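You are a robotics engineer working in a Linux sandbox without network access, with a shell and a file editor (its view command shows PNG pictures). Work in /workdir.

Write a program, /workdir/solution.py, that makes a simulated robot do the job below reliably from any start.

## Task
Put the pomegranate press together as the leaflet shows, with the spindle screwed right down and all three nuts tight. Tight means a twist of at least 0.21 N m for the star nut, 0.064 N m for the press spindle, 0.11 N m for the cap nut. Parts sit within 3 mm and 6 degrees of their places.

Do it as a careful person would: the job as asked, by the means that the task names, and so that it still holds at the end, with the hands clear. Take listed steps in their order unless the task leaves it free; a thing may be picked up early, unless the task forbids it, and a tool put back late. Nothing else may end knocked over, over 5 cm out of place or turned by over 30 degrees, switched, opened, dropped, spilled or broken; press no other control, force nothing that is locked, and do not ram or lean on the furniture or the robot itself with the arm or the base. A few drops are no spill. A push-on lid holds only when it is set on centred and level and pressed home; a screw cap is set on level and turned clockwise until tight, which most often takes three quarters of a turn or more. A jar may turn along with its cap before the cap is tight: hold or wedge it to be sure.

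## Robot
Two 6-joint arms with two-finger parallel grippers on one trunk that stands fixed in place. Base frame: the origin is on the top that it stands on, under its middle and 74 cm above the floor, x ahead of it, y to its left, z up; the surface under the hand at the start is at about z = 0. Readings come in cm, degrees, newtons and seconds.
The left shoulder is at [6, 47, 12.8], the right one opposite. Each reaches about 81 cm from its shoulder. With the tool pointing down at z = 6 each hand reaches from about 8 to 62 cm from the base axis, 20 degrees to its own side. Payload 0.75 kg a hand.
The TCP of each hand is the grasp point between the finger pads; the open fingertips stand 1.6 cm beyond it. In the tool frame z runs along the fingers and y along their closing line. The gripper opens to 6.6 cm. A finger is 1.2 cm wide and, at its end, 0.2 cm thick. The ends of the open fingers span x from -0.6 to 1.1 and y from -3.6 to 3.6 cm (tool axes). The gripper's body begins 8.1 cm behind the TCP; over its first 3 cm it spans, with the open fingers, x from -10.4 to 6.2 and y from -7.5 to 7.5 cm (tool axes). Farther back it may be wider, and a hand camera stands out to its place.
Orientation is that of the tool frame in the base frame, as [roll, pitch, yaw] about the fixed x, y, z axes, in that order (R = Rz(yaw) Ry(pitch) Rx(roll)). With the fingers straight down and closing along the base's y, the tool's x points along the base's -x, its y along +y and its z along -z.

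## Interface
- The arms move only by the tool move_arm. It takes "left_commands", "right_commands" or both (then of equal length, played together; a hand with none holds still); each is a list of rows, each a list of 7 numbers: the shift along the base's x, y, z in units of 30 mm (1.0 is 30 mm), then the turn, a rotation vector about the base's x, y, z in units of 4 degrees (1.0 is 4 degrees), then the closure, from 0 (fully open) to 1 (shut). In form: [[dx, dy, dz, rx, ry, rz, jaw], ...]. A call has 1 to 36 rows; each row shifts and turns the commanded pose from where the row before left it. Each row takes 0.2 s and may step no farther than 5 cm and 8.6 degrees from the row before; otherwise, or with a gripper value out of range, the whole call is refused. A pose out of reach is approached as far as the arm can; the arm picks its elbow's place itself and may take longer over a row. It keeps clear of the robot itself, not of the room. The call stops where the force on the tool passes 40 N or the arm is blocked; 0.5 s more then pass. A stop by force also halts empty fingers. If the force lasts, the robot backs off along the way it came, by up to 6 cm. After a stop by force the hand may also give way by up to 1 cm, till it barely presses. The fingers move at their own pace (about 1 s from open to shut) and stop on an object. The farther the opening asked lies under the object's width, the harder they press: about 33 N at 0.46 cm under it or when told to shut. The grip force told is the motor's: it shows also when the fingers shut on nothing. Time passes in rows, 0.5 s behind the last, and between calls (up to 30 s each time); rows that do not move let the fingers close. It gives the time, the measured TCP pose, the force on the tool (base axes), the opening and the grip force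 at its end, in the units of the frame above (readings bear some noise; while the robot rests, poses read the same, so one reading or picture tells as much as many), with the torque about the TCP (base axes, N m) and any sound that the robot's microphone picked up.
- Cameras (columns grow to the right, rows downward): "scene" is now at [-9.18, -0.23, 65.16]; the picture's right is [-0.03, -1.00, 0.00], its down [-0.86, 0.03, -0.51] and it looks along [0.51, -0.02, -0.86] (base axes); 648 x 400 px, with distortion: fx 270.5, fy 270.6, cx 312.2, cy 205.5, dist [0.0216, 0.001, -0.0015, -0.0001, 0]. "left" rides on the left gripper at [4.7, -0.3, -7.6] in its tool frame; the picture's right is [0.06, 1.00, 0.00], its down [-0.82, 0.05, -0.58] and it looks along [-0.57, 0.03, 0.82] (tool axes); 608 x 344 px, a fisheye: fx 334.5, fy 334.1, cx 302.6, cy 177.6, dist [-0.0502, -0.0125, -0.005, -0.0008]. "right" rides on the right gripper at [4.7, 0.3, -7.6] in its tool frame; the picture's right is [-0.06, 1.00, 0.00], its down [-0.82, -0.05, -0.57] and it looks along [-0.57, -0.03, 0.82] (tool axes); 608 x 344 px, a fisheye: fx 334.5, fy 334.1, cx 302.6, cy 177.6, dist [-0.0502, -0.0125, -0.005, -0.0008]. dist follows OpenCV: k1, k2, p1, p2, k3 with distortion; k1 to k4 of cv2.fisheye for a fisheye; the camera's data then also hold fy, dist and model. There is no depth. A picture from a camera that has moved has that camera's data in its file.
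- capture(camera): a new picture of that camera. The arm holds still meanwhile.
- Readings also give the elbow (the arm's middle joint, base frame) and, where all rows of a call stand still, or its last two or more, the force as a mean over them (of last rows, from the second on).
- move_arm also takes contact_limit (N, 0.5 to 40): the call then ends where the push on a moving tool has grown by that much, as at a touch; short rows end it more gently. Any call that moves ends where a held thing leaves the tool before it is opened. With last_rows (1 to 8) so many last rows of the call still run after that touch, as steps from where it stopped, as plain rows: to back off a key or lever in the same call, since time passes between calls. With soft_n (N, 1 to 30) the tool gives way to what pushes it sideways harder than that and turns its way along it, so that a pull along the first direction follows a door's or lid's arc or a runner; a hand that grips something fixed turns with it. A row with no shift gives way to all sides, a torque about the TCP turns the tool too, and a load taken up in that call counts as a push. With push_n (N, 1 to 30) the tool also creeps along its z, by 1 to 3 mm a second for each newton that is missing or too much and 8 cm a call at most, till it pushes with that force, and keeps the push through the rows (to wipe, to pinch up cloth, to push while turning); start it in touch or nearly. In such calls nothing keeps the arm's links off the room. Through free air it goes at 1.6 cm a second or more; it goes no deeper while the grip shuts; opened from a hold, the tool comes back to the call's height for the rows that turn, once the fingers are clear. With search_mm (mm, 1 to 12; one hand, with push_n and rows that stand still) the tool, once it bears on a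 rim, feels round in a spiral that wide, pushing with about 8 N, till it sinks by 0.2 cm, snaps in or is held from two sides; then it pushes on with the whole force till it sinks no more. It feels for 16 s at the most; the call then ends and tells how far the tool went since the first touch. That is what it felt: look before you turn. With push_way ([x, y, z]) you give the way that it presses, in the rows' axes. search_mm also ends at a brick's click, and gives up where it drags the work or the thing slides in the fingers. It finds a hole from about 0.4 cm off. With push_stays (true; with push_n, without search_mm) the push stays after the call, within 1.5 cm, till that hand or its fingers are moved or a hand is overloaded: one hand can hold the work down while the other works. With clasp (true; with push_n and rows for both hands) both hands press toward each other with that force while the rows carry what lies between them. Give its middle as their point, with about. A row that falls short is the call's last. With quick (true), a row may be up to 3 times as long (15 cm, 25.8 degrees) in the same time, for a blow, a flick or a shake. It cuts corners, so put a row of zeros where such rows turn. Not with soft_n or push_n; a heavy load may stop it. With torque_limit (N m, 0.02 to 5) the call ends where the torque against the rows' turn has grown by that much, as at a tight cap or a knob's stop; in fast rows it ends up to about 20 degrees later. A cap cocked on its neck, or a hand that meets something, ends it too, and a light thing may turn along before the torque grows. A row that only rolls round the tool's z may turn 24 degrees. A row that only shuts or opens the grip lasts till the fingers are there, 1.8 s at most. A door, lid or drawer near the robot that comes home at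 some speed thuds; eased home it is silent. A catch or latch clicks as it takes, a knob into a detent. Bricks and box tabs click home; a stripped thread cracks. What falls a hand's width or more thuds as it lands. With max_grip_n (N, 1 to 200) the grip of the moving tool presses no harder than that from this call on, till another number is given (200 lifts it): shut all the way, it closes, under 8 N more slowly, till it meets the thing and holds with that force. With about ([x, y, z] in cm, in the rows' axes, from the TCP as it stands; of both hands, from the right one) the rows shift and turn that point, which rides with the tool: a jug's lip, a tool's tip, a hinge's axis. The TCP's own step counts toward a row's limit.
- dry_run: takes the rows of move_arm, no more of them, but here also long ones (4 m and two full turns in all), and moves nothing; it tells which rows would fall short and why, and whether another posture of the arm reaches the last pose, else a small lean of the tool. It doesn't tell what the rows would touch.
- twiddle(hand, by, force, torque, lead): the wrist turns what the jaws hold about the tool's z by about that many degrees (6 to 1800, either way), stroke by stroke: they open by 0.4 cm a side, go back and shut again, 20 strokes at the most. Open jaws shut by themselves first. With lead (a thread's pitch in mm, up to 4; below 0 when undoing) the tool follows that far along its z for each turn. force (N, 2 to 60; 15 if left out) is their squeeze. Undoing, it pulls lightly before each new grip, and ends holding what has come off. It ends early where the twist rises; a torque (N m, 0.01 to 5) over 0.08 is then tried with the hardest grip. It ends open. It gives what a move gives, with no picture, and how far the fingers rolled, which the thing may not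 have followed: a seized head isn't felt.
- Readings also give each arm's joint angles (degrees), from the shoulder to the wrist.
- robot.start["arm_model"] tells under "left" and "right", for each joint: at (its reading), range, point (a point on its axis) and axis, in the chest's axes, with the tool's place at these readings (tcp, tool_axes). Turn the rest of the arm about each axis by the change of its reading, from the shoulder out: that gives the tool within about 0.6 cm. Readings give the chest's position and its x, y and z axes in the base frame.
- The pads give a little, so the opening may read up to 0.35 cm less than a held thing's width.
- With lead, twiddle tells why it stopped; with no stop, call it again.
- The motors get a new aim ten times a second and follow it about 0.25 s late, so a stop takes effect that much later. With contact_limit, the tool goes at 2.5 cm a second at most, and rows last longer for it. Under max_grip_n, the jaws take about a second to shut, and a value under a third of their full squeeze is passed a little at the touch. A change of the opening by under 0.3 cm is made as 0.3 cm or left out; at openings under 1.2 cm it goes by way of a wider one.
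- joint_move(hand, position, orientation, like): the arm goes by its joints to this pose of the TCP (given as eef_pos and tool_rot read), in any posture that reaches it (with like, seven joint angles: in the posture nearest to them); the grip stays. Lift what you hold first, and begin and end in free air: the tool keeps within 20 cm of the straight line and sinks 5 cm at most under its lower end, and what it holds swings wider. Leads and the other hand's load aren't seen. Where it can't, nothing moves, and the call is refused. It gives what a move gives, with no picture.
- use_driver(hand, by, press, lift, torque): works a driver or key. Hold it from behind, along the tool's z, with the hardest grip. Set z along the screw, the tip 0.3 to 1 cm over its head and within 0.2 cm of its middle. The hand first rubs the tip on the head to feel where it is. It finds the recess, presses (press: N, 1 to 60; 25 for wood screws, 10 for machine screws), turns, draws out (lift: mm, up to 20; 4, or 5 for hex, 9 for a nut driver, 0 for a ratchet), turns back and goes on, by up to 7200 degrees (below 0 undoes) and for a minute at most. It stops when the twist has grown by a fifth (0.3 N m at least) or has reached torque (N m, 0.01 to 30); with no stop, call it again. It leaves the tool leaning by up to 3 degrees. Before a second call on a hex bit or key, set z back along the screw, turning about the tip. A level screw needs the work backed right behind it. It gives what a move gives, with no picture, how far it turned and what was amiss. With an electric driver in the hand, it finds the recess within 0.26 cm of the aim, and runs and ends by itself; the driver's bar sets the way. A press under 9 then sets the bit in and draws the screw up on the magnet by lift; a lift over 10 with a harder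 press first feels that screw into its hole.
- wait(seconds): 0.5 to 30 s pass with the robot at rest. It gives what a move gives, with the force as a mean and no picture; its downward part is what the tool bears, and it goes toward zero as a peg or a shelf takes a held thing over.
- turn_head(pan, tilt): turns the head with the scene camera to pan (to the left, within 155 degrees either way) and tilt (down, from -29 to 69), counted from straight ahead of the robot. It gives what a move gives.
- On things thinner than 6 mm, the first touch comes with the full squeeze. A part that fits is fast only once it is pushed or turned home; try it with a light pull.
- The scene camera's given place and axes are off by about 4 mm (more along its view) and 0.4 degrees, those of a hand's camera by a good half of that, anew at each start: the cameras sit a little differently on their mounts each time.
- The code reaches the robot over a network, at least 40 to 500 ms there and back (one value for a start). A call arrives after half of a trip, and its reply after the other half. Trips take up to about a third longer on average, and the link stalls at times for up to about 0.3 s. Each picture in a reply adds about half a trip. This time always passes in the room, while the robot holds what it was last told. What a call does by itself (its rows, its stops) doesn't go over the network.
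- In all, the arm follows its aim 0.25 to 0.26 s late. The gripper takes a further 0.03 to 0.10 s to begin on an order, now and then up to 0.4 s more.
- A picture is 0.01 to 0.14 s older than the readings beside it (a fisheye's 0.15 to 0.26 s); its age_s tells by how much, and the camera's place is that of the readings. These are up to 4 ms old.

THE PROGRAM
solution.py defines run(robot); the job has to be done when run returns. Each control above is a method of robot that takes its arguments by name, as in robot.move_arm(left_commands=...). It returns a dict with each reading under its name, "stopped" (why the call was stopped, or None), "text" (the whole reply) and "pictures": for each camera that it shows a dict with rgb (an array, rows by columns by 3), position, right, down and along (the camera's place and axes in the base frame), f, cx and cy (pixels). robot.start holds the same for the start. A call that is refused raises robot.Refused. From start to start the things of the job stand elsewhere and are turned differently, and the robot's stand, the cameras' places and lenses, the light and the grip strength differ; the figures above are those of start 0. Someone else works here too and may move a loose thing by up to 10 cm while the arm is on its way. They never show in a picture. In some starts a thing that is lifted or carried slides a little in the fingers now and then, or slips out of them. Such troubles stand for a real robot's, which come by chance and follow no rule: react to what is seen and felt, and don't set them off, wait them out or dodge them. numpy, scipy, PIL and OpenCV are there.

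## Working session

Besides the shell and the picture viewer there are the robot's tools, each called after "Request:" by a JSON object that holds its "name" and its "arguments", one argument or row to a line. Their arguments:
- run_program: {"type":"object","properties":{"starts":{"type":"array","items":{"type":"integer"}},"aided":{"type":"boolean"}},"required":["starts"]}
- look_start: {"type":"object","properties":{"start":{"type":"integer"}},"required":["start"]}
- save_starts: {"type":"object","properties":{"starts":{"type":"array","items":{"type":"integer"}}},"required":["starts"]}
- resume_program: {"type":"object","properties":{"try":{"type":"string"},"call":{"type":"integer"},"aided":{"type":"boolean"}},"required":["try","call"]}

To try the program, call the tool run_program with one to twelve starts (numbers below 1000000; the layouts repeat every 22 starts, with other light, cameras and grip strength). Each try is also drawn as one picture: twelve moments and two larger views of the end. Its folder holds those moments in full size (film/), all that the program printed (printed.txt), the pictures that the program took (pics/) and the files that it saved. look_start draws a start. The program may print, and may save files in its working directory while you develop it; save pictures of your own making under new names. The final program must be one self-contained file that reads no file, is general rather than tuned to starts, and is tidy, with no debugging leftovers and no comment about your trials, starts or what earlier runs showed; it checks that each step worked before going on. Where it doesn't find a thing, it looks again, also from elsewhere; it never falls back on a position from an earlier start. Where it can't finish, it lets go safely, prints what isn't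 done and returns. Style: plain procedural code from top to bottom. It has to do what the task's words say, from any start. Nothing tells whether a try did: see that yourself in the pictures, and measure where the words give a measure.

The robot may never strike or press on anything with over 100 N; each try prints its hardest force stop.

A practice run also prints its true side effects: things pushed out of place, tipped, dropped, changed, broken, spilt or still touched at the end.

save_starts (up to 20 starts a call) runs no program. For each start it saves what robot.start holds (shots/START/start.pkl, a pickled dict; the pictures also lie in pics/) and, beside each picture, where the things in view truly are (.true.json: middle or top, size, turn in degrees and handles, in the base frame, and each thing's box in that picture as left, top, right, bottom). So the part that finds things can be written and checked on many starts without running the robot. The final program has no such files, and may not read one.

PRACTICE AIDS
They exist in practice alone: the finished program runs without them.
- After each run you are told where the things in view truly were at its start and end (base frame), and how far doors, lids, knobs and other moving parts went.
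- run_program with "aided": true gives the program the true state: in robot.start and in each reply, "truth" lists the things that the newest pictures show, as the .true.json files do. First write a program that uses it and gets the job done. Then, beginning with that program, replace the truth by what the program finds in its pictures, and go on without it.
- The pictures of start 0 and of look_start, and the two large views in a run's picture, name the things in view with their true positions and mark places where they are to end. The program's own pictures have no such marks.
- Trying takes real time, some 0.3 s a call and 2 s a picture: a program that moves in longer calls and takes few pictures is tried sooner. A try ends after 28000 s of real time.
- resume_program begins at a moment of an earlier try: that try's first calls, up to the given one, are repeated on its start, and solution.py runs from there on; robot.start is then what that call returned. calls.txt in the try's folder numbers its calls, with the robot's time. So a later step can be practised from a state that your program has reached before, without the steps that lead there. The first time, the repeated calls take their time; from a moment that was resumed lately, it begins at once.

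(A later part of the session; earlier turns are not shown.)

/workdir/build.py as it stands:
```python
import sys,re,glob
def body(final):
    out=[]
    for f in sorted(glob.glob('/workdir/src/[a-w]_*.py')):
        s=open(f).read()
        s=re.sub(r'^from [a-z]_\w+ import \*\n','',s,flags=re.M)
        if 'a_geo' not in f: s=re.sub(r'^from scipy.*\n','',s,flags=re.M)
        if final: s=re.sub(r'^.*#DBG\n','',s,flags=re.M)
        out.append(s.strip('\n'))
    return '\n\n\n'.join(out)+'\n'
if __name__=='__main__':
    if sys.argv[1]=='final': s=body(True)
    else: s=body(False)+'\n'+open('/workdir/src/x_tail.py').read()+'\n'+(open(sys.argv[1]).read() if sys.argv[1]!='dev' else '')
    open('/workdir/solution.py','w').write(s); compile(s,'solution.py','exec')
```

```bash
cd /workdir && python build.py final && cp solution.py old/final_073.py && awk 'length>120' solution.py; python lint.py; grep -n "DBG\|truth\|pickle\|open(" solution.py; grep -n "print(" solution.py; wc -l solution.py; diff old/final_058.py solution.py
```

```text
shadows flat x
shadows flat y
shadows flat z
shadows project x
shadows project k
shadows project y
shadows project z
shadows pixel_rays xy
shadows add_ring z
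shadows add_ring xy
shadows add_loop z
shadows add_lathe z
shadows box x
shadows box y
shadows box z
shadows add_block x
shadows add_block k
shadows add_block y
shadows add_block z
shadows first_hit enter
shadows first_hit z
shadows arm_links side
shadows forward side
shadows inverse side
shadows inverse rise
shadows read_pose side
shadows unhidden back
shadows edge_jacobian k
shadows fit k
shadows turned z
shadows base_shape x
shadows base_shape z
shadows base_shape y
shadows base_shape xy
shadows pan_shape x
shadows pan_shape side
shadows bar_shape x
shadows rack_shape x
shadows rack_shape y
shadows star_shape z
shadows square_edges z
shadows grip_shape z
shadows spindle_shape x
shadows spindle_shape y
shadows spindle_shape z
shadows leaflet_shape x
shadows leaflet_shape y
shadows lattice x
shadows lattice y
shadows lattice z
shadows link_balls side
shadows posts_of x
shadows posts_of y
shadows posts_of z
shadows load_balls x
shadows load_balls y
shadows clearance x
shadows clearance y
shadows clearance z
shadows is_free k
shadows ways_out xy
shadows plan back
shadows new_arm side
shadows command side
shadows play k
shadows shift_scores x
shadows shift_scores y
shadows search k
shadows solve_errors x
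shadows solve_errors sightings
shadows calibrate_arm sightings
shadows outline_filter x
shadows outline_filter back
shadows outline_filter y
shadows coloured_places k
shadows resting xy
shadows fallen_poses xy
shadows silhouette back
shadows robot_solids x
shadows robot_solids y
shadows height_under x
shadows height_under y
shadows round_axis z
shadows spindle_scores xy
shadows spot_spindle x
shadows spot_spindle y
shadows spot_spindle z
shadows lying_spindle x
shadows lying_spindle y
shadows assign k
shadows map_clutter x
shadows map_clutter y
shadows map_clutter z
shadows measure_spindle side
shadows looking_arm side
shadows part pinch
shadows on_rods x
shadows on_rods z
shadows examine side
shadows play_of part
shadows measure_base part
shadows is_threaded x
shadows check_seated side
shadows upright_over xy
shadows free_places xy
shadows table_places x
shadows table_places y
shadows drag_grasps x
shadows drag_grasps z
shadows new_job side
shadows misfits x
shadows shown xy
2797:            print(f"Trouble: {trouble}.")
2809:    print(f"Not fitted: {missing}." if missing else "The press is put together.")
2809 solution.py
277c277
< JOINT_LOW = np.array([-165.0, -98, 5, -120, 6, -170])
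---
> JOINT_LOW = np.array([-165.0, -98, 17, -120, 6, -170])
790,791c790,793
< def ways_out(arm, room, T, margin):
<     """Short paths from T up into free air, each a list of motor angles that begins at T."""
---
> def ways_out(arm, room, T, margin, squeeze=False):
>     """Short paths from T up into free air, each a list of motor angles that begins at T.
> 
>     They come no closer to anything than T is; with squeeze they may, short of touching."""
804c806
<             if room_left < min(margin, least - 0.15):
---
>             if room_left < min(0 if squeeze else margin, least - 0.15):
820c822
< def plan(arm, room, goal, margin=1.8):
---
> def plan(arm, room, goal, margin=1.8, squeeze=False):
824c826
<     outs, ins = ways_out(arm, room, hand_pose(arm), margin), ways_out(arm, room, goal, margin)
---
>     outs, ins = ways_out(arm, room, hand_pose(arm), margin, squeeze), ways_out(arm, room, goal, margin)
908a911
>     arm.sag = np.clip(arm.sag, -1, 2.5) * BEARS_WEIGHT
913c916
<     """Gives the arm a known commanded pose again, with its elbow clearly bent upward. Only in free air."""
---
>     """Gives the arm a known commanded pose again, with its elbow clearly bent. Only in free air."""
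954a958,962
> def is_elbow_up(job, arm):
>     """An elbow that has swung through straight holds the tool back until the arm is drawn well in."""
>     return job.reply[arm.side + "_joint angles"][3] > CRANK
> 
> 
962c970
<     done = send(job, arm, [forward(arm.side, q) for q in aims], **options)
---
>     done = send(job, arm, [forward(arm.side, q) for q in aims], **options) and is_elbow_up(job, arm)
1024,1025c1032,1033
<         margins = (1.8, 0.9) if arm.calibrated else (3.5, 2.5)
<         path = plan(arm, room, goal, margins[0]) or plan(arm, room, goal, margins[1])
---
>         wide, narrow = (1.8, 0.9) if arm.calibrated else (3.5, 2.5)
>         path = plan(arm, room, goal, wide) or plan(arm, room, goal, narrow) or plan(arm, room, goal, narrow, True)
1045c1053
<     while line_path(arm, hand_pose(arm), goal) is None and miss(arm, goal)[2] > 0.5:
---
>     while line_path(arm, hand_pose(arm), goal) is None:
1046a1055,1056
>         if miss(arm, goal)[2] < 0.2:
>             return
2589a2600,2601
>         if norm(miss(arm, T)[:3]) > 1.2:
>             raise Trouble("the hand does not get to the base")
2595a2608,2610
>         set_gap(job, arm, FULL_GAP)
>         middle = apply(base.T, (0, -2, 4))
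>         bring_camera(job, arm, middle, 27, tool_pose(middle, bearing(middle - SHOULDER[arm.side])))
```

Request:
{"name": "run_program", "arguments": {
  "starts": [1034,1035,1036,1037,1038,1039,1040,1041,1042,1043,1044,1045]
}}

```text
start 1034: the program ran to its end; ended at 2131 s after 980 calls; force stops 0; side effects: none; picture: runs/074_start1034/film.png
truly, at the start (base frame, cm): press base middle [27.1, -10.0, 9.5], turned -90.0 degrees; juice cup middle [42.8, -11.2, 2.0], turned 121.0 degrees; seed catcher middle [11.7, -17.1, 1.0], turned 45.0 degrees; juice pan middle [37.4, 13.6, 0.8], turned 110.0 degrees; drain disc middle [12.8, -6.9, 0.6], turned -10.0 degrees; press basket middle [17.8, 7.4, 2.8], turned 115.0 degrees; press plunger middle [20.3, 29.2, 2.9], turned 85.0 degrees; spacer tube middle [41.5, -24.5, 5.3], turned -90.0 degrees; spacer tube middle [41.5, -29.5, 5.3], turned -90.0 degrees; crossbar middle [44.0, -52.0, 0.9], turned -2.0 degrees; washer middle [41.5, -40.3, 1.7], turned -90.0 degrees; washer middle [41.5, -44.9, 1.7], turned -90.0 degrees; hand grip middle [21.9, -46.6, 0.6], turned -102.0 degrees; star nut middle [40.6, -18.2, 0.9], turned 133.0 degrees; star nut middle [35.2, -32.5, 0.9], turned 90.0 degrees; press spindle middle [45.8, -38.2, 1.3], turned 1.0 degrees
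truly, at the end (base frame, cm): press base middle [27.0, -10.0, 9.5], turned -90.0 degrees; juice cup middle [22.0, -10.0, 3.4], turned 0.0 degrees; seed catcher middle [22.0, -9.9, 4.7], turned 28.0 degrees; juice pan middle [28.9, -10.1, 7.0], turned -90.0 degrees; press basket middle [30.3, -10.1, 9.4], turned 103.0 degrees; press plunger middle [30.4, -10.0, 10.7], turned 114.0 degrees; spacer tube middle [30.4, -3.1, 11.2], turned 68.0 degrees; spacer tube middle [30.4, -16.9, 11.2], turned 31.0 degrees; crossbar middle [30.3, -10.1, 16.7], turned 90.0 degrees; hand grip middle [30.3, -10.0, 20.4], turned 121.0 degrees; star nut middle [30.4, -16.8, 18.6], turned 33.0 degrees; star nut middle [30.4, -3.2, 18.6], turned 170.0 degrees; cap nut middle [30.3, -10.1, 21.9], turned -41.0 degrees; tasting pick middle [40.3, 53.4, 4.3], turned -90.0 degrees; tasting pick middle [40.3, 48.9, 4.3], turned -90.0 degrees; tasting pick middle [40.3, 44.4, 4.3], turned -90.0 degrees
Trouble: the hand does not get to the grip.
The press is put together.

start 1035: the program ran to its end; ended at 2455 s after 947 calls; force stops 0; side effects: none; picture: runs/074_start1035/film.png
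truly, at the start (base frame, cm): press base middle [33.1, -11.0, 9.5], turned 97.0 degrees; juice cup middle [8.8, -8.4, 2.0], turned 61.0 degrees; seed catcher middle [20.0, -30.7, 1.0], turned 98.0 degrees; juice pan middle [36.4, 9.9, 0.8], turned 77.0 degrees; drain disc middle [15.7, 22.7, 0.6], turned -62.0 degrees; press basket middle [23.4, 6.8, 2.8], turned -89.0 degrees; press plunger middle [12.9, 3.0, 2.9], turned -100.0 degrees; spacer tube middle [44.8, -27.5, 5.3], turned -85.0 degrees; spacer tube middle [45.2, -32.4, 5.3], turned -85.0 degrees; crossbar middle [29.5, -34.8, 0.9], turned -84.0 degrees; washer middle [46.1, -43.2, 1.7], turned -85.0 degrees; washer middle [46.4, -47.8, 1.7], turned -85.0 degrees; hand grip middle [11.0, -20.4, 0.6], turned 119.0 degrees; star nut middle [37.5, -27.2, 0.9], turned 98.0 degrees; star nut middle [35.3, -33.5, 0.9], turned 95.0 degrees; press spindle middle [50.4, -45.6, 1.4], turned 2.0 degrees
truly, at the end (base frame, cm): press base middle [33.0, -11.0, 9.5], turned 97.0 degrees; juice cup middle [37.9, -10.4, 3.4], turned 38.0 degrees; seed catcher middle [37.9, -10.4, 4.7], turned -1.0 degrees; juice pan middle [31.1, -11.2, 7.0], turned 97.0 degrees; drain disc middle [29.6, -11.3, 7.2], turned -12.0 degrees; press basket middle [29.6, -11.4, 9.4], turned -95.0 degrees; press plunger middle [29.6, -11.5, 10.7], turned -4.0 degrees; spacer tube middle [30.5, -18.1, 11.2], turned -98.0 degrees; spacer tube middle [28.7, -4.7, 11.2], turned 75.0 degrees; crossbar middle [29.6, -11.4, 16.7], turned 97.0 degrees; washer middle [30.4, -18.2, 17.6], turned -32.0 degrees; washer middle [28.8, -4.7, 17.6], turned -112.0 degrees; hand grip middle [29.6, -11.4, 20.4], turned -112.0 degrees; star nut middle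 [28.8, -4.7, 18.6], turned -153.0 degrees; star nut middle [30.5, -18.2, 18.6], turned 151.0 degrees; press spindle middle [29.6, -11.4, 17.9], turned 157.0 degrees
The press is put together.

start 1036: the program ran to its end; ended at 1956 s after 869 calls; force stops 0; side effects: none; picture: runs/074_start1036/film.png
truly, at the start (base frame, cm): press base middle [23.4, -28.4, 9.5], turned -125.0 degrees; juice cup middle [21.9, -52.0, 2.0], turned -32.0 degrees; seed catcher middle [2.4, -61.2, 1.0], turned 163.0 degrees; juice pan middle [35.4, 5.2, 0.8], turned 84.0 degrees; drain disc middle [20.9, -10.5, 0.6], turned 21.0 degrees; press basket middle [10.1, -6.5, 2.8], turned 51.0 degrees; press plunger middle [14.6, 4.5, 2.9], turned -51.0 degrees; spacer tube middle [41.5, -44.5, 5.3], turned -90.0 degrees; spacer tube middle [41.5, -49.5, 5.3], turned -90.0 degrees; crossbar middle [30.1, -51.3, 0.9], turned -92.0 degrees; washer middle [41.5, -64.9, 1.7], turned -90.0 degrees; hand grip middle [4.1, -32.1, 0.6], turned -118.0 degrees; star nut middle [39.2, -34.5, 0.9], turned 61.0 degrees; star nut middle [35.2, -52.5, 0.9], turned 90.0 degrees; press spindle middle [49.2, -46.9, 1.3], turned -19.0 degrees; cap nut middle [24.8, -62.3, 0.9], turned -118.0 degrees
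truly, at the end (base frame, cm): press base middle [23.4, -28.4, 9.5], turned -125.0 degrees; juice cup middle [19.4, -25.5, 3.4], turned 38.0 degrees; seed catcher middle [19.4, -25.4, 4.7], turned -14.0 degrees; juice pan middle [25.0, -29.5, 7.0], turned -125.0 degrees; press basket middle [26.2, -30.5, 9.4], turned -102.0 degrees; press plunger middle [26.2, -30.4, 10.7], turned -176.0 degrees; spacer tube middle [30.2, -24.7, 11.2], turned -50.0 degrees; spacer tube middle [22.4, -35.9, 11.2], turned 109.0 degrees; crossbar middle [26.2, -30.4, 16.7], turned 55.0 degrees; washer middle [22.4, -35.9, 17.6], turned -12.0 degrees; hand grip middle [26.2, -30.4, 20.4], turned -35.0 degrees; star nut middle [22.4, -35.9, 18.6], turned -48.0 degrees; star nut middle [30.1, -24.7, 18.6], turned 164.0 degrees; press spindle middle [26.2, -30.4, 17.9], turned 144.0 degrees; cap nut middle [26.2, -30.4, 21.9], turned 149.0 degrees; serving slate middle [26.9, 54.0, 1.7], turned -90.0 degrees
The press is put together.

start 1037: the program ran to its end; ended at 2104 s after 934 calls; force stops 0; side effects: none; picture: runs/074_start1037/film.png
truly, at the start (base frame, cm): press base middle [32.1, -15.0, 9.5], turned -90.0 degrees; juice cup middle [47.1, -20.8, 2.0], turned -147.0 degrees; seed catcher middle [24.7, -37.8, 1.0], turned -90.0 degrees; juice pan middle [33.6, 6.2, 0.8], turned 86.0 degrees; drain disc middle [17.7, 4.6, 0.6], turned -17.0 degrees; press basket middle [16.6, -13.3, 2.8], turned -27.0 degrees; press plunger middle [40.4, 25.7, 2.9], turned 99.0 degrees; spacer tube middle [46.5, -29.5, 5.3], turned -90.0 degrees; spacer tube middle [46.5, -34.5, 5.3], turned -90.0 degrees; crossbar middle [18.2, -29.8, 0.9], turned -91.0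 degrees; washer middle [46.5, -45.3, 1.7], turned -90.0 degrees; washer middle [46.5, -49.9, 1.7], turned -90.0 degrees; hand grip middle [23.3, -48.6, 0.6], turned -63.0 degrees; star nut middle [33.3, -31.9, 0.9], turned 43.0 degrees; star nut middle [32.8, -39.3, 0.9], turned 1.0 degrees; press spindle middle [63.5, -28.9, 1.3], turned 54.0 degrees
truly, at the end (base frame, cm): press base middle [31.9, -15.0, 9.5], turned -88.0 degrees; juice cup middle [26.9, -15.1, 3.4], turned 115.0 degrees; seed catcher middle [26.8, -15.1, 4.7], turned -18.0 degrees; juice pan middle [33.8, -14.9, 7.0], turned -88.0 degrees; press basket middle [35.4, -14.8, 9.4], turned -40.0 degrees; press plunger middle [35.4, -14.9, 10.7], turned -137.0 degrees; spacer tube middle [35.1, -8.2, 11.2], turned 70.0 degrees; spacer tube middle [35.4, -21.8, 11.2], turned -37.0 degrees; crossbar middle [35.2, -15.0, 16.7], turned -88.0 degrees; hand grip middle [35.2, -15.0, 20.4], turned -14.0 degrees; star nut middle [35.5, -21.8, 18.6], turned -159.0 degrees; star nut middle [35.1, -8.2, 18.6], turned -33.0 degrees; cap nut middle [35.2, -15.0, 21.9], turned 142.0 degrees; glazed scallop middle [27.4, 47.2, 1.4], turned 90.0 degrees; oil cruet middle [21.0, -66.0, 3.8], turned -90.0 degrees; tasting pick middle [45.3, 48.4, 4.3], turned -90.0 degrees
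Trouble: a straight move is out of reach.
The press is put together.

start 1038: the program ran to its end; ended at 2022 s after 926 calls; force stops 0; side effects: none; picture: runs/074_start1038/film.png
truly, at the start (base frame, cm): press base middle [32.6, -15.2, 9.5], turned -92.0 degrees; juice cup middle [46.7, -14.4, 2.0], turned 2.0 degrees; seed catcher middle [24.6, -48.4, 1.0], turned -151.0 degrees; juice pan middle [43.1, 9.3, 0.8], turned -92.0 degrees; drain disc middle [22.9, 1.6, 0.6], turned 164.0 degrees; press basket middle [17.1, -11.4, 2.8], turned 79.0 degrees; press plunger middle [18.7, 19.1, 2.9], turned -30.0 degrees; spacer tube middle [46.5, -29.5, 5.3], turned -90.0 degrees; spacer tube middle [46.5, -34.5, 5.3], turned -90.0 degrees; crossbar middle [34.0, -39.2, 0.9], turned -95.0 degrees; washer middle [46.4, -45.3, 1.7], turned -90.0 degrees; hand grip middle [22.9, -37.0, 0.6], turned 144.0 degrees; star nut middle [39.8, -30.4, 0.9], turned 88.0 degrees; star nut middle [39.9, -36.3, 0.9], turned 97.0 degrees; press spindle middle [56.6, -45.1, 1.3], turned -55.0 degrees; cap nut middle [33.6, -51.1, 0.9], turned 158.0 degrees
truly, at the end (base frame, cm): press base middle [32.6, -15.2, 9.5], turned -92.0 degrees; juice cup middle [27.6, -15.0, 3.4], turned 32.0 degrees; seed catcher middle [27.5, -15.0, 4.7], turned -77.0 degrees; juice pan middle [34.5, -15.3, 7.0], turned -92.0 degrees; drain disc middle [36.1, -15.3, 7.2], turned 10.0 degrees; press basket middle [36.1, -15.4, 9.4], turned -147.0 degrees; press plunger middle [36.1, -15.4, 10.7], turned 87.0 degrees; spacer tube middle [36.2, -8.6, 11.2], turned -86.0 degrees; spacer tube middle [35.7, -22.2, 11.2], turned 148.0 degrees; crossbar middle [36.1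, -15.3, 16.7], turned 88.0 degrees; washer middle [36.3, -8.6, 17.6], turned 64.0 degrees; washer middle [35.7, -22.2, 17.6], turned -11.0 degrees; hand grip middle [36.1, -15.3, 20.4], turned 178.0 degrees; star nut middle [35.7, -22.2, 18.6], turned -76.0 degrees; star nut middle [36.3, -8.6, 18.6], turned -10.0 degrees; press spindle middle [36.1, -15.3, 17.9], turned 174.0 degrees
Trouble: the catcher is not where it was seen.
The press is put together.

start 1039: the program ran to its end; ended at 752 s after 323 calls; force stops 0; side effects: none; picture: runs/074_start1039/film.png
truly, at the start (base frame, cm): press base middle [32.3, -15.6, 9.5], turned 8.0 degrees; juice cup middle [12.0, -28.1, 2.0], turned -65.0 degrees; seed catcher middle [33.6, -52.2, 1.0], turned 165.0 degrees; juice pan middle [42.4, 5.0, 0.8], turned -100.0 degrees; drain disc middle [23.9, 9.7, 0.6], turned 6.0 degrees; press basket middle [28.2, -0.4, 2.8], turned 2.0 degrees; press plunger middle [10.0, -0.2, 2.9], turned -65.0 degrees; spacer tube middle [61.6, -23.1, 5.3], turned -110.0 degrees; spacer tube middle [59.8, -27.8, 5.3], turned -110.0 degrees; crossbar middle [30.6, -36.8, 0.9], turned -87.0 degrees; washer middle [56.1, -37.9, 1.7], turned -110.0 degrees; washer middle [54.5, -42.2, 1.7], turned -110.0 degrees; hand grip middle [21.4, -43.4, 0.6], turned -119.0 degrees; star nut middle [46.6, -29.8, 0.9], turned 105.0 degrees; star nut middle [37.5, -30.4, 0.9], turned 103.0 degrees; press spindle middle [53.0, -31.6, 1.3], turned 144.0 degrees
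truly, at the end (base frame, cm): press base middle [32.3, -15.6, 9.5], turned 8.0 degrees; juice cup middle [33.0, -20.6, 3.4], turned -14.0 degrees; seed catcher middle [33.0, -20.8, 4.7], turned 46.0 degrees; juice pan middle [32.0, -13.8, 7.0], turned 8.0 degrees; drain disc middle [31.7, -12.3, 7.2], turned -30.0 degrees; press basket middle [31.8, -12.3, 9.4], turned 69.0 degrees; press plunger middle [31.8, -12.3, 10.7], turned 31.0 degrees; spacer tube middle [43.1, -12.8, 0.7], turned 166.0 degrees; spacer tube middle [59.0, -27.7, 5.3], turned -108.0 degrees; crossbar middle [30.6, -36.8, 0.9], turned -87.0 degrees; hand grip middle [21.4, -43.4, 0.6], turned -119.0 degrees; star nut middle [46.6, -29.8, 0.9], turned 105.0 degrees; star nut middle [37.5, -30.4, 0.9], turned 103.0 degrees; press spindle middle [53.0, -31.6, 1.3], turned 144.0 degrees; cap nut middle [40.7, -48.8, 0.9], turned -170.0 degrees; glazed scallop middle [27.4, 47.2, 1.4], turned 90.0 degrees
Trouble: the tube 1 slipped out of the fingers.
Trouble: there is no room to take the tube 1.
Trouble: there is no room to take the tube 1.
Trouble: there is no room to take the tube 1.
Trouble: there is no room to take the tube 1.
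Trouble: there is no room to take the tube 1.
Trouble: there is no room to take the tube 1.
Trouble: there is no room to take the tube 1.
Trouble: there is no room to take the tube 1.
Trouble: there is no room to take the tube 1.
Not fitted: tube 1, tube 2, bar, washer 1, washer 2, star 1, star 2, spindle, grip, cap.

start 1040: the program ran to its end; ended at 2085 s after 888 calls; force stops 0; side effects: none; picture: runs/074_start1040/film.png
truly, at the start (base frame, cm): press base middle [32.1, -20.0, 9.5], turned -90.0 degrees; juice cup middle [24.4, -37.0, 2.0], turned 60.0 degrees; seed catcher middle [64.5, -45.2, 1.0], turned -70.0 degrees; juice pan middle [35.7, 12.5, 0.8], turned 73.0 degrees; drain disc middle [16.8, 0.9, 0.6], turned -154.0 degrees; press basket middle [30.1, -4.4, 2.8], turned -16.0 degrees; press plunger middle [40.6, -4.4, 2.9], turned -18.0 degrees; spacer tube middle [46.5, -34.5, 5.3], turned -90.0 degrees; spacer tube middle [46.5, -39.5, 5.3], turned -90.0 degrees; crossbar middle [14.4, -22.6, 0.9], turned 97.0 degrees; washer middle [46.5, -50.3, 1.7], turned -90.0 degrees; washer middle [46.5, -54.9, 1.7], turned -90.0 degrees; hand grip middle [37.2, -50.9, 0.6], turned 94.0 degrees; star nut middle [39.1, -36.0, 0.9], turned 102.0 degrees; star nut middle [32.8, -44.2, 0.9], turned 109.0 degrees; press spindle middle [54.9, -39.5, 1.3], turned -81.0 degrees
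truly, at the end (base frame, cm): press base middle [32.0, -20.0, 9.5], turned -89.0 degrees; juice cup middle [27.0, -20.1, 3.4], turned -14.0 degrees; seed catcher middle [27.1, -20.1, 4.7], turned 26.0 degrees; juice pan middle [33.8, -19.9, 7.0], turned -89.0 degrees; drain disc middle [35.4, -19.9, 7.2], turned -174.0 degrees; press basket middle [35.4, -19.9, 9.4], turned -69.0 degrees; press plunger middle [35.4, -19.9, 10.7], turned -96.0 degrees; spacer tube middle [35.4, -13.1, 11.2], turned -164.0 degrees; spacer tube middle [35.5, -26.7, 11.2], turned 136.0 degrees; crossbar middle [35.3, -20.0, 16.7], turned -89.0 degrees; washer middle [35.4, -26.8, 17.6], turned 21.0 degrees; hand grip middle [35.4, -20.0, 20.4], turned 96.0 degrees; star nut middle [35.3, -13.2, 18.6], turned -44.0 degrees; star nut middle [35.5, -26.8, 18.6], turned 156.0 degrees; press spindle middle [35.3, -20.0, 17.9], turned -174.0 degrees; cap nut middle [35.3, -20.0, 21.9], turned -150.0 degrees
The press is put together.

start 1041: the program ran to its end; ended at 855 s after 333 calls; force stops 0; side effects: none; picture: runs/074_start1041/film.png
truly, at the start (base frame, cm): press base middle [37.0, -16.1, 9.5], turned -96.0 degrees; juice cup middle [17.8, -18.9, 2.0], turned 110.0 degrees; seed catcher middle [55.4, -50.4, 1.0], turned 155.0 degrees; juice pan middle [36.5, 6.8, 0.8], turned -83.0 degrees; drain disc middle [32.3, 25.3, 0.6], turned -69.0 degrees; press basket middle [14.0, -2.9, 2.8], turned -93.0 degrees; press plunger middle [23.1, 14.9, 2.9], turned 174.0 degrees; spacer tube middle [46.5, -29.5, 5.3], turned -90.0 degrees; spacer tube middle [46.5, -34.5, 5.3], turned -90.0 degrees; crossbar middle [27.7, -40.8, 0.9], turned -104.0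 degrees; washer middle [46.4, -45.3, 1.7], turned -90.0 degrees; washer middle [46.4, -49.9, 1.7], turned -90.0 degrees; hand grip middle [7.4, -33.2, 0.6], turned 90.0 degrees; star nut middle [51.3, -21.3, 0.9], turned 78.0 degrees; star nut middle [37.5, -41.0, 0.9], turned 110.0 degrees; press spindle middle [55.7, -35.4, 1.3], turned -59.0 degrees
truly, at the end (base frame, cm): press base middle [36.1, -17.0, 9.5], turned -91.0 degrees; juice cup middle [31.1, -16.8, 3.4], turned 159.0 degrees; seed catcher middle [39.5, -30.5, 1.0], turned -32.0 degrees; juice pan middle [19.2, -14.8, 0.8], turned 30.0 degrees; drain disc middle [32.3, 25.3, 0.6], turned -69.0 degrees; press basket middle [14.0, -2.9, 2.8], turned -93.0 degrees; press plunger middle [23.1, 14.9, 2.9], turned 174.0 degrees; spacer tube middle [46.5, -29.5, 5.3], turned -90.0 degrees; spacer tube middle [46.5, -34.5, 5.3], turned -90.0 degrees; crossbar middle [27.7, -40.8, 0.9], turned -104.0 degrees; washer middle [46.4, -49.9, 1.7], turned -90.0 degrees; hand grip middle [7.4, -33.2, 0.6], turned 90.0 degrees; star nut middle [51.3, -21.3, 0.9], turned 78.0 degrees; star nut middle [37.5, -41.0, 0.9], turned 110.0 degrees; press spindle middle [55.7, -35.4, 1.3], turned -59.0 degrees; cap nut middle [34.4, -46.5, 0.9], turned -167.0 degrees
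Trouble: the catcher is not on its seat.
Trouble: the fingers did not close on the catcher.
Trouble: the catcher is not where it was seen.
Trouble: the fingers did not close on the catcher.
Trouble: the fingers did not close on the catcher.
Trouble: the catcher is not where it was seen.
Trouble: the fingers did not close on the catcher.
Trouble: the fingers did not close on the catcher.
Trouble: the fingers did not close on the catcher.
Trouble: the fingers did not close on the catcher.
Not fitted: catcher, pan, disc, basket, plunger, tube 1, tube 2, bar, washer 1, washer 2, star 1, star 2, spindle, grip, cap.

start 1042: the program ran to its end; ended at 2205 s after 988 calls; force stops 0; side effects: none; picture: runs/074_start1042/film.png
truly, at the start (base frame, cm): press base middle [26.2, -10.1, 9.5], turned -89.0 degrees; juice cup middle [12.4, -20.8, 2.0], turned 44.0 degrees; seed catcher middle [55.9, -21.1, 1.0], turned -95.0 degrees; juice pan middle [31.7, 10.6, 0.8], turned -76.0 degrees; drain disc middle [15.4, 16.6, 0.6], turned 142.0 degrees; press basket middle [35.0, 27.5, 2.8], turned -143.0 degrees; press plunger middle [24.7, 26.1, 2.9], turned 103.0 degrees; spacer tube middle [41.5, -24.5, 5.3], turned -90.0 degrees; spacer tube middle [41.5, -29.5, 5.3], turned -90.0 degrees; crossbar middle [29.4, -31.5, 0.9], turned -90.0 degrees; washer middle [41.4, -40.3, 1.7], turned -90.0 degrees; washer middle [41.4, -44.9, 1.7], turned -90.0 degrees; hand grip middle [50.8, -42.2, 0.6], turned 27.0 degrees; star nut middle [40.4, -13.4, 0.9], turned 106.0 degrees; star nut middle [24.0, -23.1, 0.9], turned -62.0 degrees; press spindle middle [49.9, -35.1, 1.3], turned -173.0 degrees
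truly, at the end (base frame, cm): press base middle [26.3, -10.1, 9.5], turned -89.0 degrees; juice cup middle [21.2, -10.2, 3.4], turned 45.0 degrees; seed catcher middle [21.2, -10.2, 4.7], turned -7.0 degrees; juice pan middle [28.1, -10.1, 7.0], turned -89.0 degrees; press basket middle [29.7, -10.2, 9.4], turned -87.0 degrees; press plunger middle [29.6, -10.1, 10.7], turned 46.0 degrees; spacer tube middle [29.6, -3.2, 11.2], turned 68.0 degrees; spacer tube middle [29.9, -16.8, 11.2], turned 120.0 degrees; crossbar middle [29.6, -10.1, 16.7], turned -89.0 degrees; hand grip middle [29.6, -10.1, 20.4], turned -175.0 degrees; star nut middle [29.8, -16.9, 18.6], turned 149.0 degrees; star nut middle [29.5, -3.3, 18.6], turned -60.0 degrees; cap nut middle [29.6, -10.1, 21.9], turned 110.0 degrees; tasting pick middle [40.3, 53.4, 4.3], turned -90.0 degrees; tasting pick middle [40.3, 48.9, 4.3], turned -90.0 degrees; glazed scallop middle [22.4, 52.2, 1.4], turned 90.0 degrees
The press is put together.

start 1043: the program ran to its end; ended at 2159 s after 947 calls; force stops 0; side effects: none; picture: runs/074_start1043/film.png
truly, at the start (base frame, cm): press base middle [32.8, -13.4, 9.5], turned -98.0 degrees; juice cup middle [51.1, -22.0, 2.0], turned -1.0 degrees; seed catcher middle [16.5, -26.9, 1.0], turned -78.0 degrees; juice pan middle [36.3, 9.2, 0.8], turned 5.0 degrees; drain disc middle [22.6, 2.0, 0.6], turned -3.0 degrees; press basket middle [17.3, 17.6, 2.8], turned -143.0 degrees; press plunger middle [14.5, -9.8, 2.9], turned -85.0 degrees; spacer tube middle [48.0, -31.0, 5.3], turned -90.0 degrees; spacer tube middle [48.0, -36.0, 5.3], turned -90.0 degrees; crossbar middle [29.0, -44.2, 0.9], turned 53.0 degrees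; washer middle [48.1, -46.8, 1.7], turned -90.0 degrees; washer middle [48.1, -51.4, 1.7], turned -90.0 degrees; hand grip middle [6.3, -25.0, 0.6], turned 102.0 degrees; star nut middle [38.0, -28.5, 0.9], turned 69.0 degrees; star nut middle [39.6, -38.2, 0.9], turned 32.0 degrees; press spindle middle [50.7, -41.0, 2.1], turned -94.0 degrees
truly, at the end (base frame, cm): press base middle [32.7, -13.4, 9.5], turned -98.0 degrees; juice cup middle [27.8, -12.8, 3.4], turned -145.0 degrees; seed catcher middle [27.7, -12.8, 4.7], turned 139.0 degrees; juice pan middle [34.5, -13.6, 7.0], turned -98.0 degrees; press basket middle [36.1, -13.9, 9.4], turned -46.0 degrees; press plunger middle [36.2, -13.8, 10.7], turned -172.0 degrees; spacer tube middle [37.0, -7.0, 11.2], turned -90.0 degrees; spacer tube middle [35.2, -20.7, 11.2], turned 133.0 degrees; crossbar middle [36.1, -13.8, 16.7], turned -98.0 degrees; hand grip middle [36.1, -13.8, 20.4], turned 9.0 degrees; star nut middle [35.2, -20.6, 18.6], turned -57.0 degrees; star nut middle [37.0, -7.1, 18.7], turned 172.0 degrees; press spindle middle [36.1, -13.8, 17.9], turned 94.0 degrees; cap nut middle [36.1, -13.8, 21.9], turned -96.0 degrees; glazed scallop middle [27.4, 47.2, 1.4], turned 90.0 degrees; oil cruet middle [21.0, -66.0, 3.8], turned -90.0 degrees
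Trouble: the disc is not where it was seen.
The press is put together.

start 1044: the program ran to its end; ended at 2556 s after 1054 calls; force stops 0; side effects: none; picture: runs/074_start1044/film.png
truly, at the start (base frame, cm): press base middle [21.0, -9.5, 9.5], turned -67.0 degrees; juice cup middle [25.4, -40.6, 2.0], turned 153.0 degrees; seed catcher middle [19.5, -27.7, 1.0], turned 82.0 degrees; juice pan middle [43.4, 17.3, 0.8], turned -93.0 degrees; drain disc middle [21.0, 20.0, 0.6], turned 6.0 degrees; press basket middle [38.9, -2.3, 2.8], turned 124.0 degrees; press plunger middle [29.5, 12.2, 2.9], turned 54.0 degrees; spacer tube middle [46.5, -29.5, 5.3], turned -90.0 degrees; spacer tube middle [46.5, -34.5, 5.3], turned -90.0 degrees; crossbar middle [58.7, -40.0, 0.9], turned -75.0 degrees; washer middle [46.4, -45.3, 1.7], turned -90.0 degrees; washer middle [46.4, -49.9, 1.7], turned -90.0 degrees; hand grip middle [38.1, -28.3, 0.6], turned -166.0 degrees; star nut middle [40.0, -14.8, 0.9], turned -98.0 degrees; star nut middle [38.4, -35.8, 0.9], turned 113.0 degrees; press spindle middle [46.4, -40.0, 4.9], turned -90.0 degrees
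truly, at the end (base frame, cm): press base middle [20.9, -9.6, 9.5], turned -66.0 degrees; juice cup middle [16.3, -11.6, 3.4], turned 43.0 degrees; seed catcher middle [16.4, -11.6, 4.7], turned -1.0 degrees; juice pan middle [22.7, -8.8, 7.0], turned -66.0 degrees; drain disc middle [24.1, -8.2, 7.2], turned -81.0 degrees; press basket middle [24.1, -8.3, 9.4], turned -17.0 degrees; press plunger middle [24.1, -8.3, 10.7], turned 49.0 degrees; spacer tube middle [21.3, -2.0, 11.2], turned -84.0 degrees; spacer tube middle [26.7, -14.5, 11.2], turned 151.0 degrees; crossbar middle [24.1, -8.1, 16.7], turned 114.0 degrees; hand grip middle [24.1, -8.1, 20.4], turned -57.0 degrees; star nut middle [26.8, -14.4, 18.6], turned 35.0 degrees; star nut middle [21.3, -2.0, 18.6], turned -46.0 degrees; cap nut middle [24.1, -8.1, 21.9], turned -8.0 degrees; glazed scallop middle [27.4, 47.2, 1.4], turned 90.0 degrees; oil cruet middle [21.0, -66.0, 3.8], turned -90.0 degrees
Trouble: the disc slipped out of the fingers.
Trouble: the grip does not go over the square.
The press is put together.

start 1045: the program ran to its end; ended at 2094 s after 921 calls; force stops 0; side effects: none; picture: runs/074_start1045/film.png
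truly, at the start (base frame, cm): press base middle [32.8, -17.7, 9.5], turned -87.0 degrees; juice cup middle [29.3, -38.6, 2.0], turned -146.0 degrees; seed catcher middle [17.8, -9.3, 1.0], turned -103.0 degrees; juice pan middle [44.2, 10.2, 0.8], turned 77.0 degrees; drain disc middle [28.2, -3.7, 0.6], turned 177.0 degrees; press basket middle [29.3, 5.7, 2.8], turned 114.0 degrees; press plunger middle [30.0, 17.3, 2.9], turned -78.0 degrees; spacer tube middle [47.8, -30.2, 5.3], turned -90.0 degrees; spacer tube middle [47.8, -35.2, 5.3], turned -90.0 degrees; crossbar middle [46.5, -18.3, 0.9], turned 86.0 degrees; hand grip middle [21.1, -45.0, 0.6], turned 180.0 degrees; star nut middle [36.1, -31.3, 0.9], turned -69.0 degrees; star nut middle [36.1, -37.1, 0.9], turned 88.0 degrees; press spindle middle [65.3, -25.8, 1.3], turned 54.0 degrees; cap nut middle [35.9, -46.1, 0.9], turned 130.0 degrees; tasting pick middle [45.3, 48.4, 4.3], turned -90.0 degrees
truly, at the end (base frame, cm): press base middle [32.8, -17.7, 9.5], turned -87.0 degrees; juice cup middle [27.7, -18.0, 3.4], turned -83.0 degrees; seed catcher middle [27.8, -18.0, 4.7], turned 162.0 degrees; juice pan middle [34.7, -17.7, 7.0], turned -87.0 degrees; press basket middle [36.2, -17.6, 9.4], turned -16.0 degrees; press plunger middle [36.2, -17.5, 10.7], turned -120.0 degrees; spacer tube middle [35.8, -10.8, 11.2], turned -79.0 degrees; spacer tube middle [36.6, -24.3, 11.2], turned -65.0 degrees; crossbar middle [36.2, -17.6, 16.7], turned -87.0 degrees; washer middle [36.5, -24.3, 17.6], turned -80.0 degrees; hand grip middle [36.3, -17.6, 20.4], turned -120.0 degrees; star nut middle [35.8, -10.7, 18.6], turned -143.0 degrees; star nut middle [36.5, -24.3, 18.6], turned -9.0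 degrees; press spindle middle [36.2, -17.6, 17.9], turned -119.0 degrees; cap nut middle [36.2, -17.6, 21.9], turned 112.0 degrees; glazed scallop middle [27.4, 47.2, 1.4], turned 90.0 degrees
Trouble: the pan is not where it was seen.
The press is put together.
```

```bash
cd /workdir; ls runs/074_start1039/pics | tail -30 | tr '\n' ' '; echo; ls runs/074_start1041/pics | tr '\n' ' '; echo; ls runs/074_start1039/film runs/074_start1041/film
```

```text
325_right.json 325_right.png 336_scene.json 336_scene.png 338_scene.json 338_scene.png 341_right.json 341_right.png 344_scene.json 344_scene.png 346_right.json 346_right.png 348_right.json 348_right.png 351_scene.json 351_scene.png 353_scene.json 353_scene.png 355_scene.json 355_scene.png 357_scene.json 357_scene.png 359_scene.json 359_scene.png 361_scene.json 361_scene.png 363_scene.json 363_scene.png 365_scene.json 365_scene.png 
000_left.json 000_left.png 000_right.json 000_right.png 000_scene.json 000_scene.png 008_scene.json 008_scene.png 012_right.json 012_right.png 015_right.json 015_right.png 019_right.json 019_right.png 023_right.json 023_right.png 027_right.json 027_right.png 031_right.json 031_right.png 035_right.json 035_right.png 038_right.json 038_right.png 040_right.json 040_right.png 044_right.json 044_right.png 049_scene.json 049_scene.png 051_right.json 051_right.png 054_right.json 054_right.png 058_right.json 058_right.png 075_right.json 075_right.png 077_right.json 077_right.png 081_right.json 081_right.png 084_right.json 084_right.png 090_right.json 090_right.png 092_right.json 092_right.png 097_right.json 097_right.png 108_right.json 108_right.png 113_right.json 113_right.png 116_right.json 116_right.png 119_right.json 119_right.png 128_right.json 128_right.png 130_right.json 130_right.png 141_right.json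 141_right.png 150_right.json 150_right.png 153_right.json 153_right.png 157_right.json 157_right.png 161_right.json 161_right.png 168_right.json 168_right.png 170_right.json 170_right.png 173_right.json 173_right.png 180_right.json 180_right.png 182_right.json 182_right.png 186_right.json 186_right.png 192_right.json 192_right.png 197_right.json 197_right.png 210_right.json 210_right.png 211_right.json 211_right.png 213_right.json 213_right.png 217_right.json 217_right.png 219_right.json 219_right.png 222_scene.json 222_scene.png 223_right.json 223_right.png 225_right.json 225_right.png 228_right.json 228_right.png 232_right.json 232_right.png 234_right.json 234_right.png 241_right.json 241_right.png 251_right.json 251_right.png 254_right.json 254_right.png 257_right.json 257_right.png 259_right.json 259_right.png 261_right.json 261_right.png 269_scene.json 269_scene.png 270_right.json 270_right.png 272_right.json 272_right.png 274_right.json 274_right.png 276_right.json 276_right.png 279_right.json 279_right.png 282_scene.json 282_scene.png 285_right.json 285_right.png 287_right.json 287_right.png 289_right.json 289_right.png 299_scene.json 299_scene.png 301_right.json 301_right.png 303_right.json 303_right.png 305_right.json 305_right.png 314_scene.json 314_scene.png 316_right.json 316_right.png 319_scene.json 319_scene.png 321_right.json 321_right.png 323_right.json 323_right.png 325_right.json 325_right.png 333_scene.json 333_scene.png 336_right.json 336_right.png 338_right.json 338_right.png 341_right.json 341_right.png 349_scene.json 349_scene.png 351_right.json 351_right.png 353_right.json 353_right.png 355_right.json 355_right.png 362_scene.json 362_scene.png 364_right.json 364_right.png 366_right.json 366_right.png 369_right.json 369_right.png 
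runs/074_start1039/film:
00_0s.png
01_40s.png
02_92s.png
03_134s.png
04_200s.png
05_285s.png
06_363s.png
07_507s.png
08_648s.png
09_713s.png
10_736s.png
11_752s.png

runs/074_start1041/film:
00_0s.png
01_41s.png
02_81s.png
03_134s.png
04_188s.png
05_280s.png
06_353s.png
07_477s.png
08_604s.png
09_702s.png
10_740s.png
11_855s.png
```

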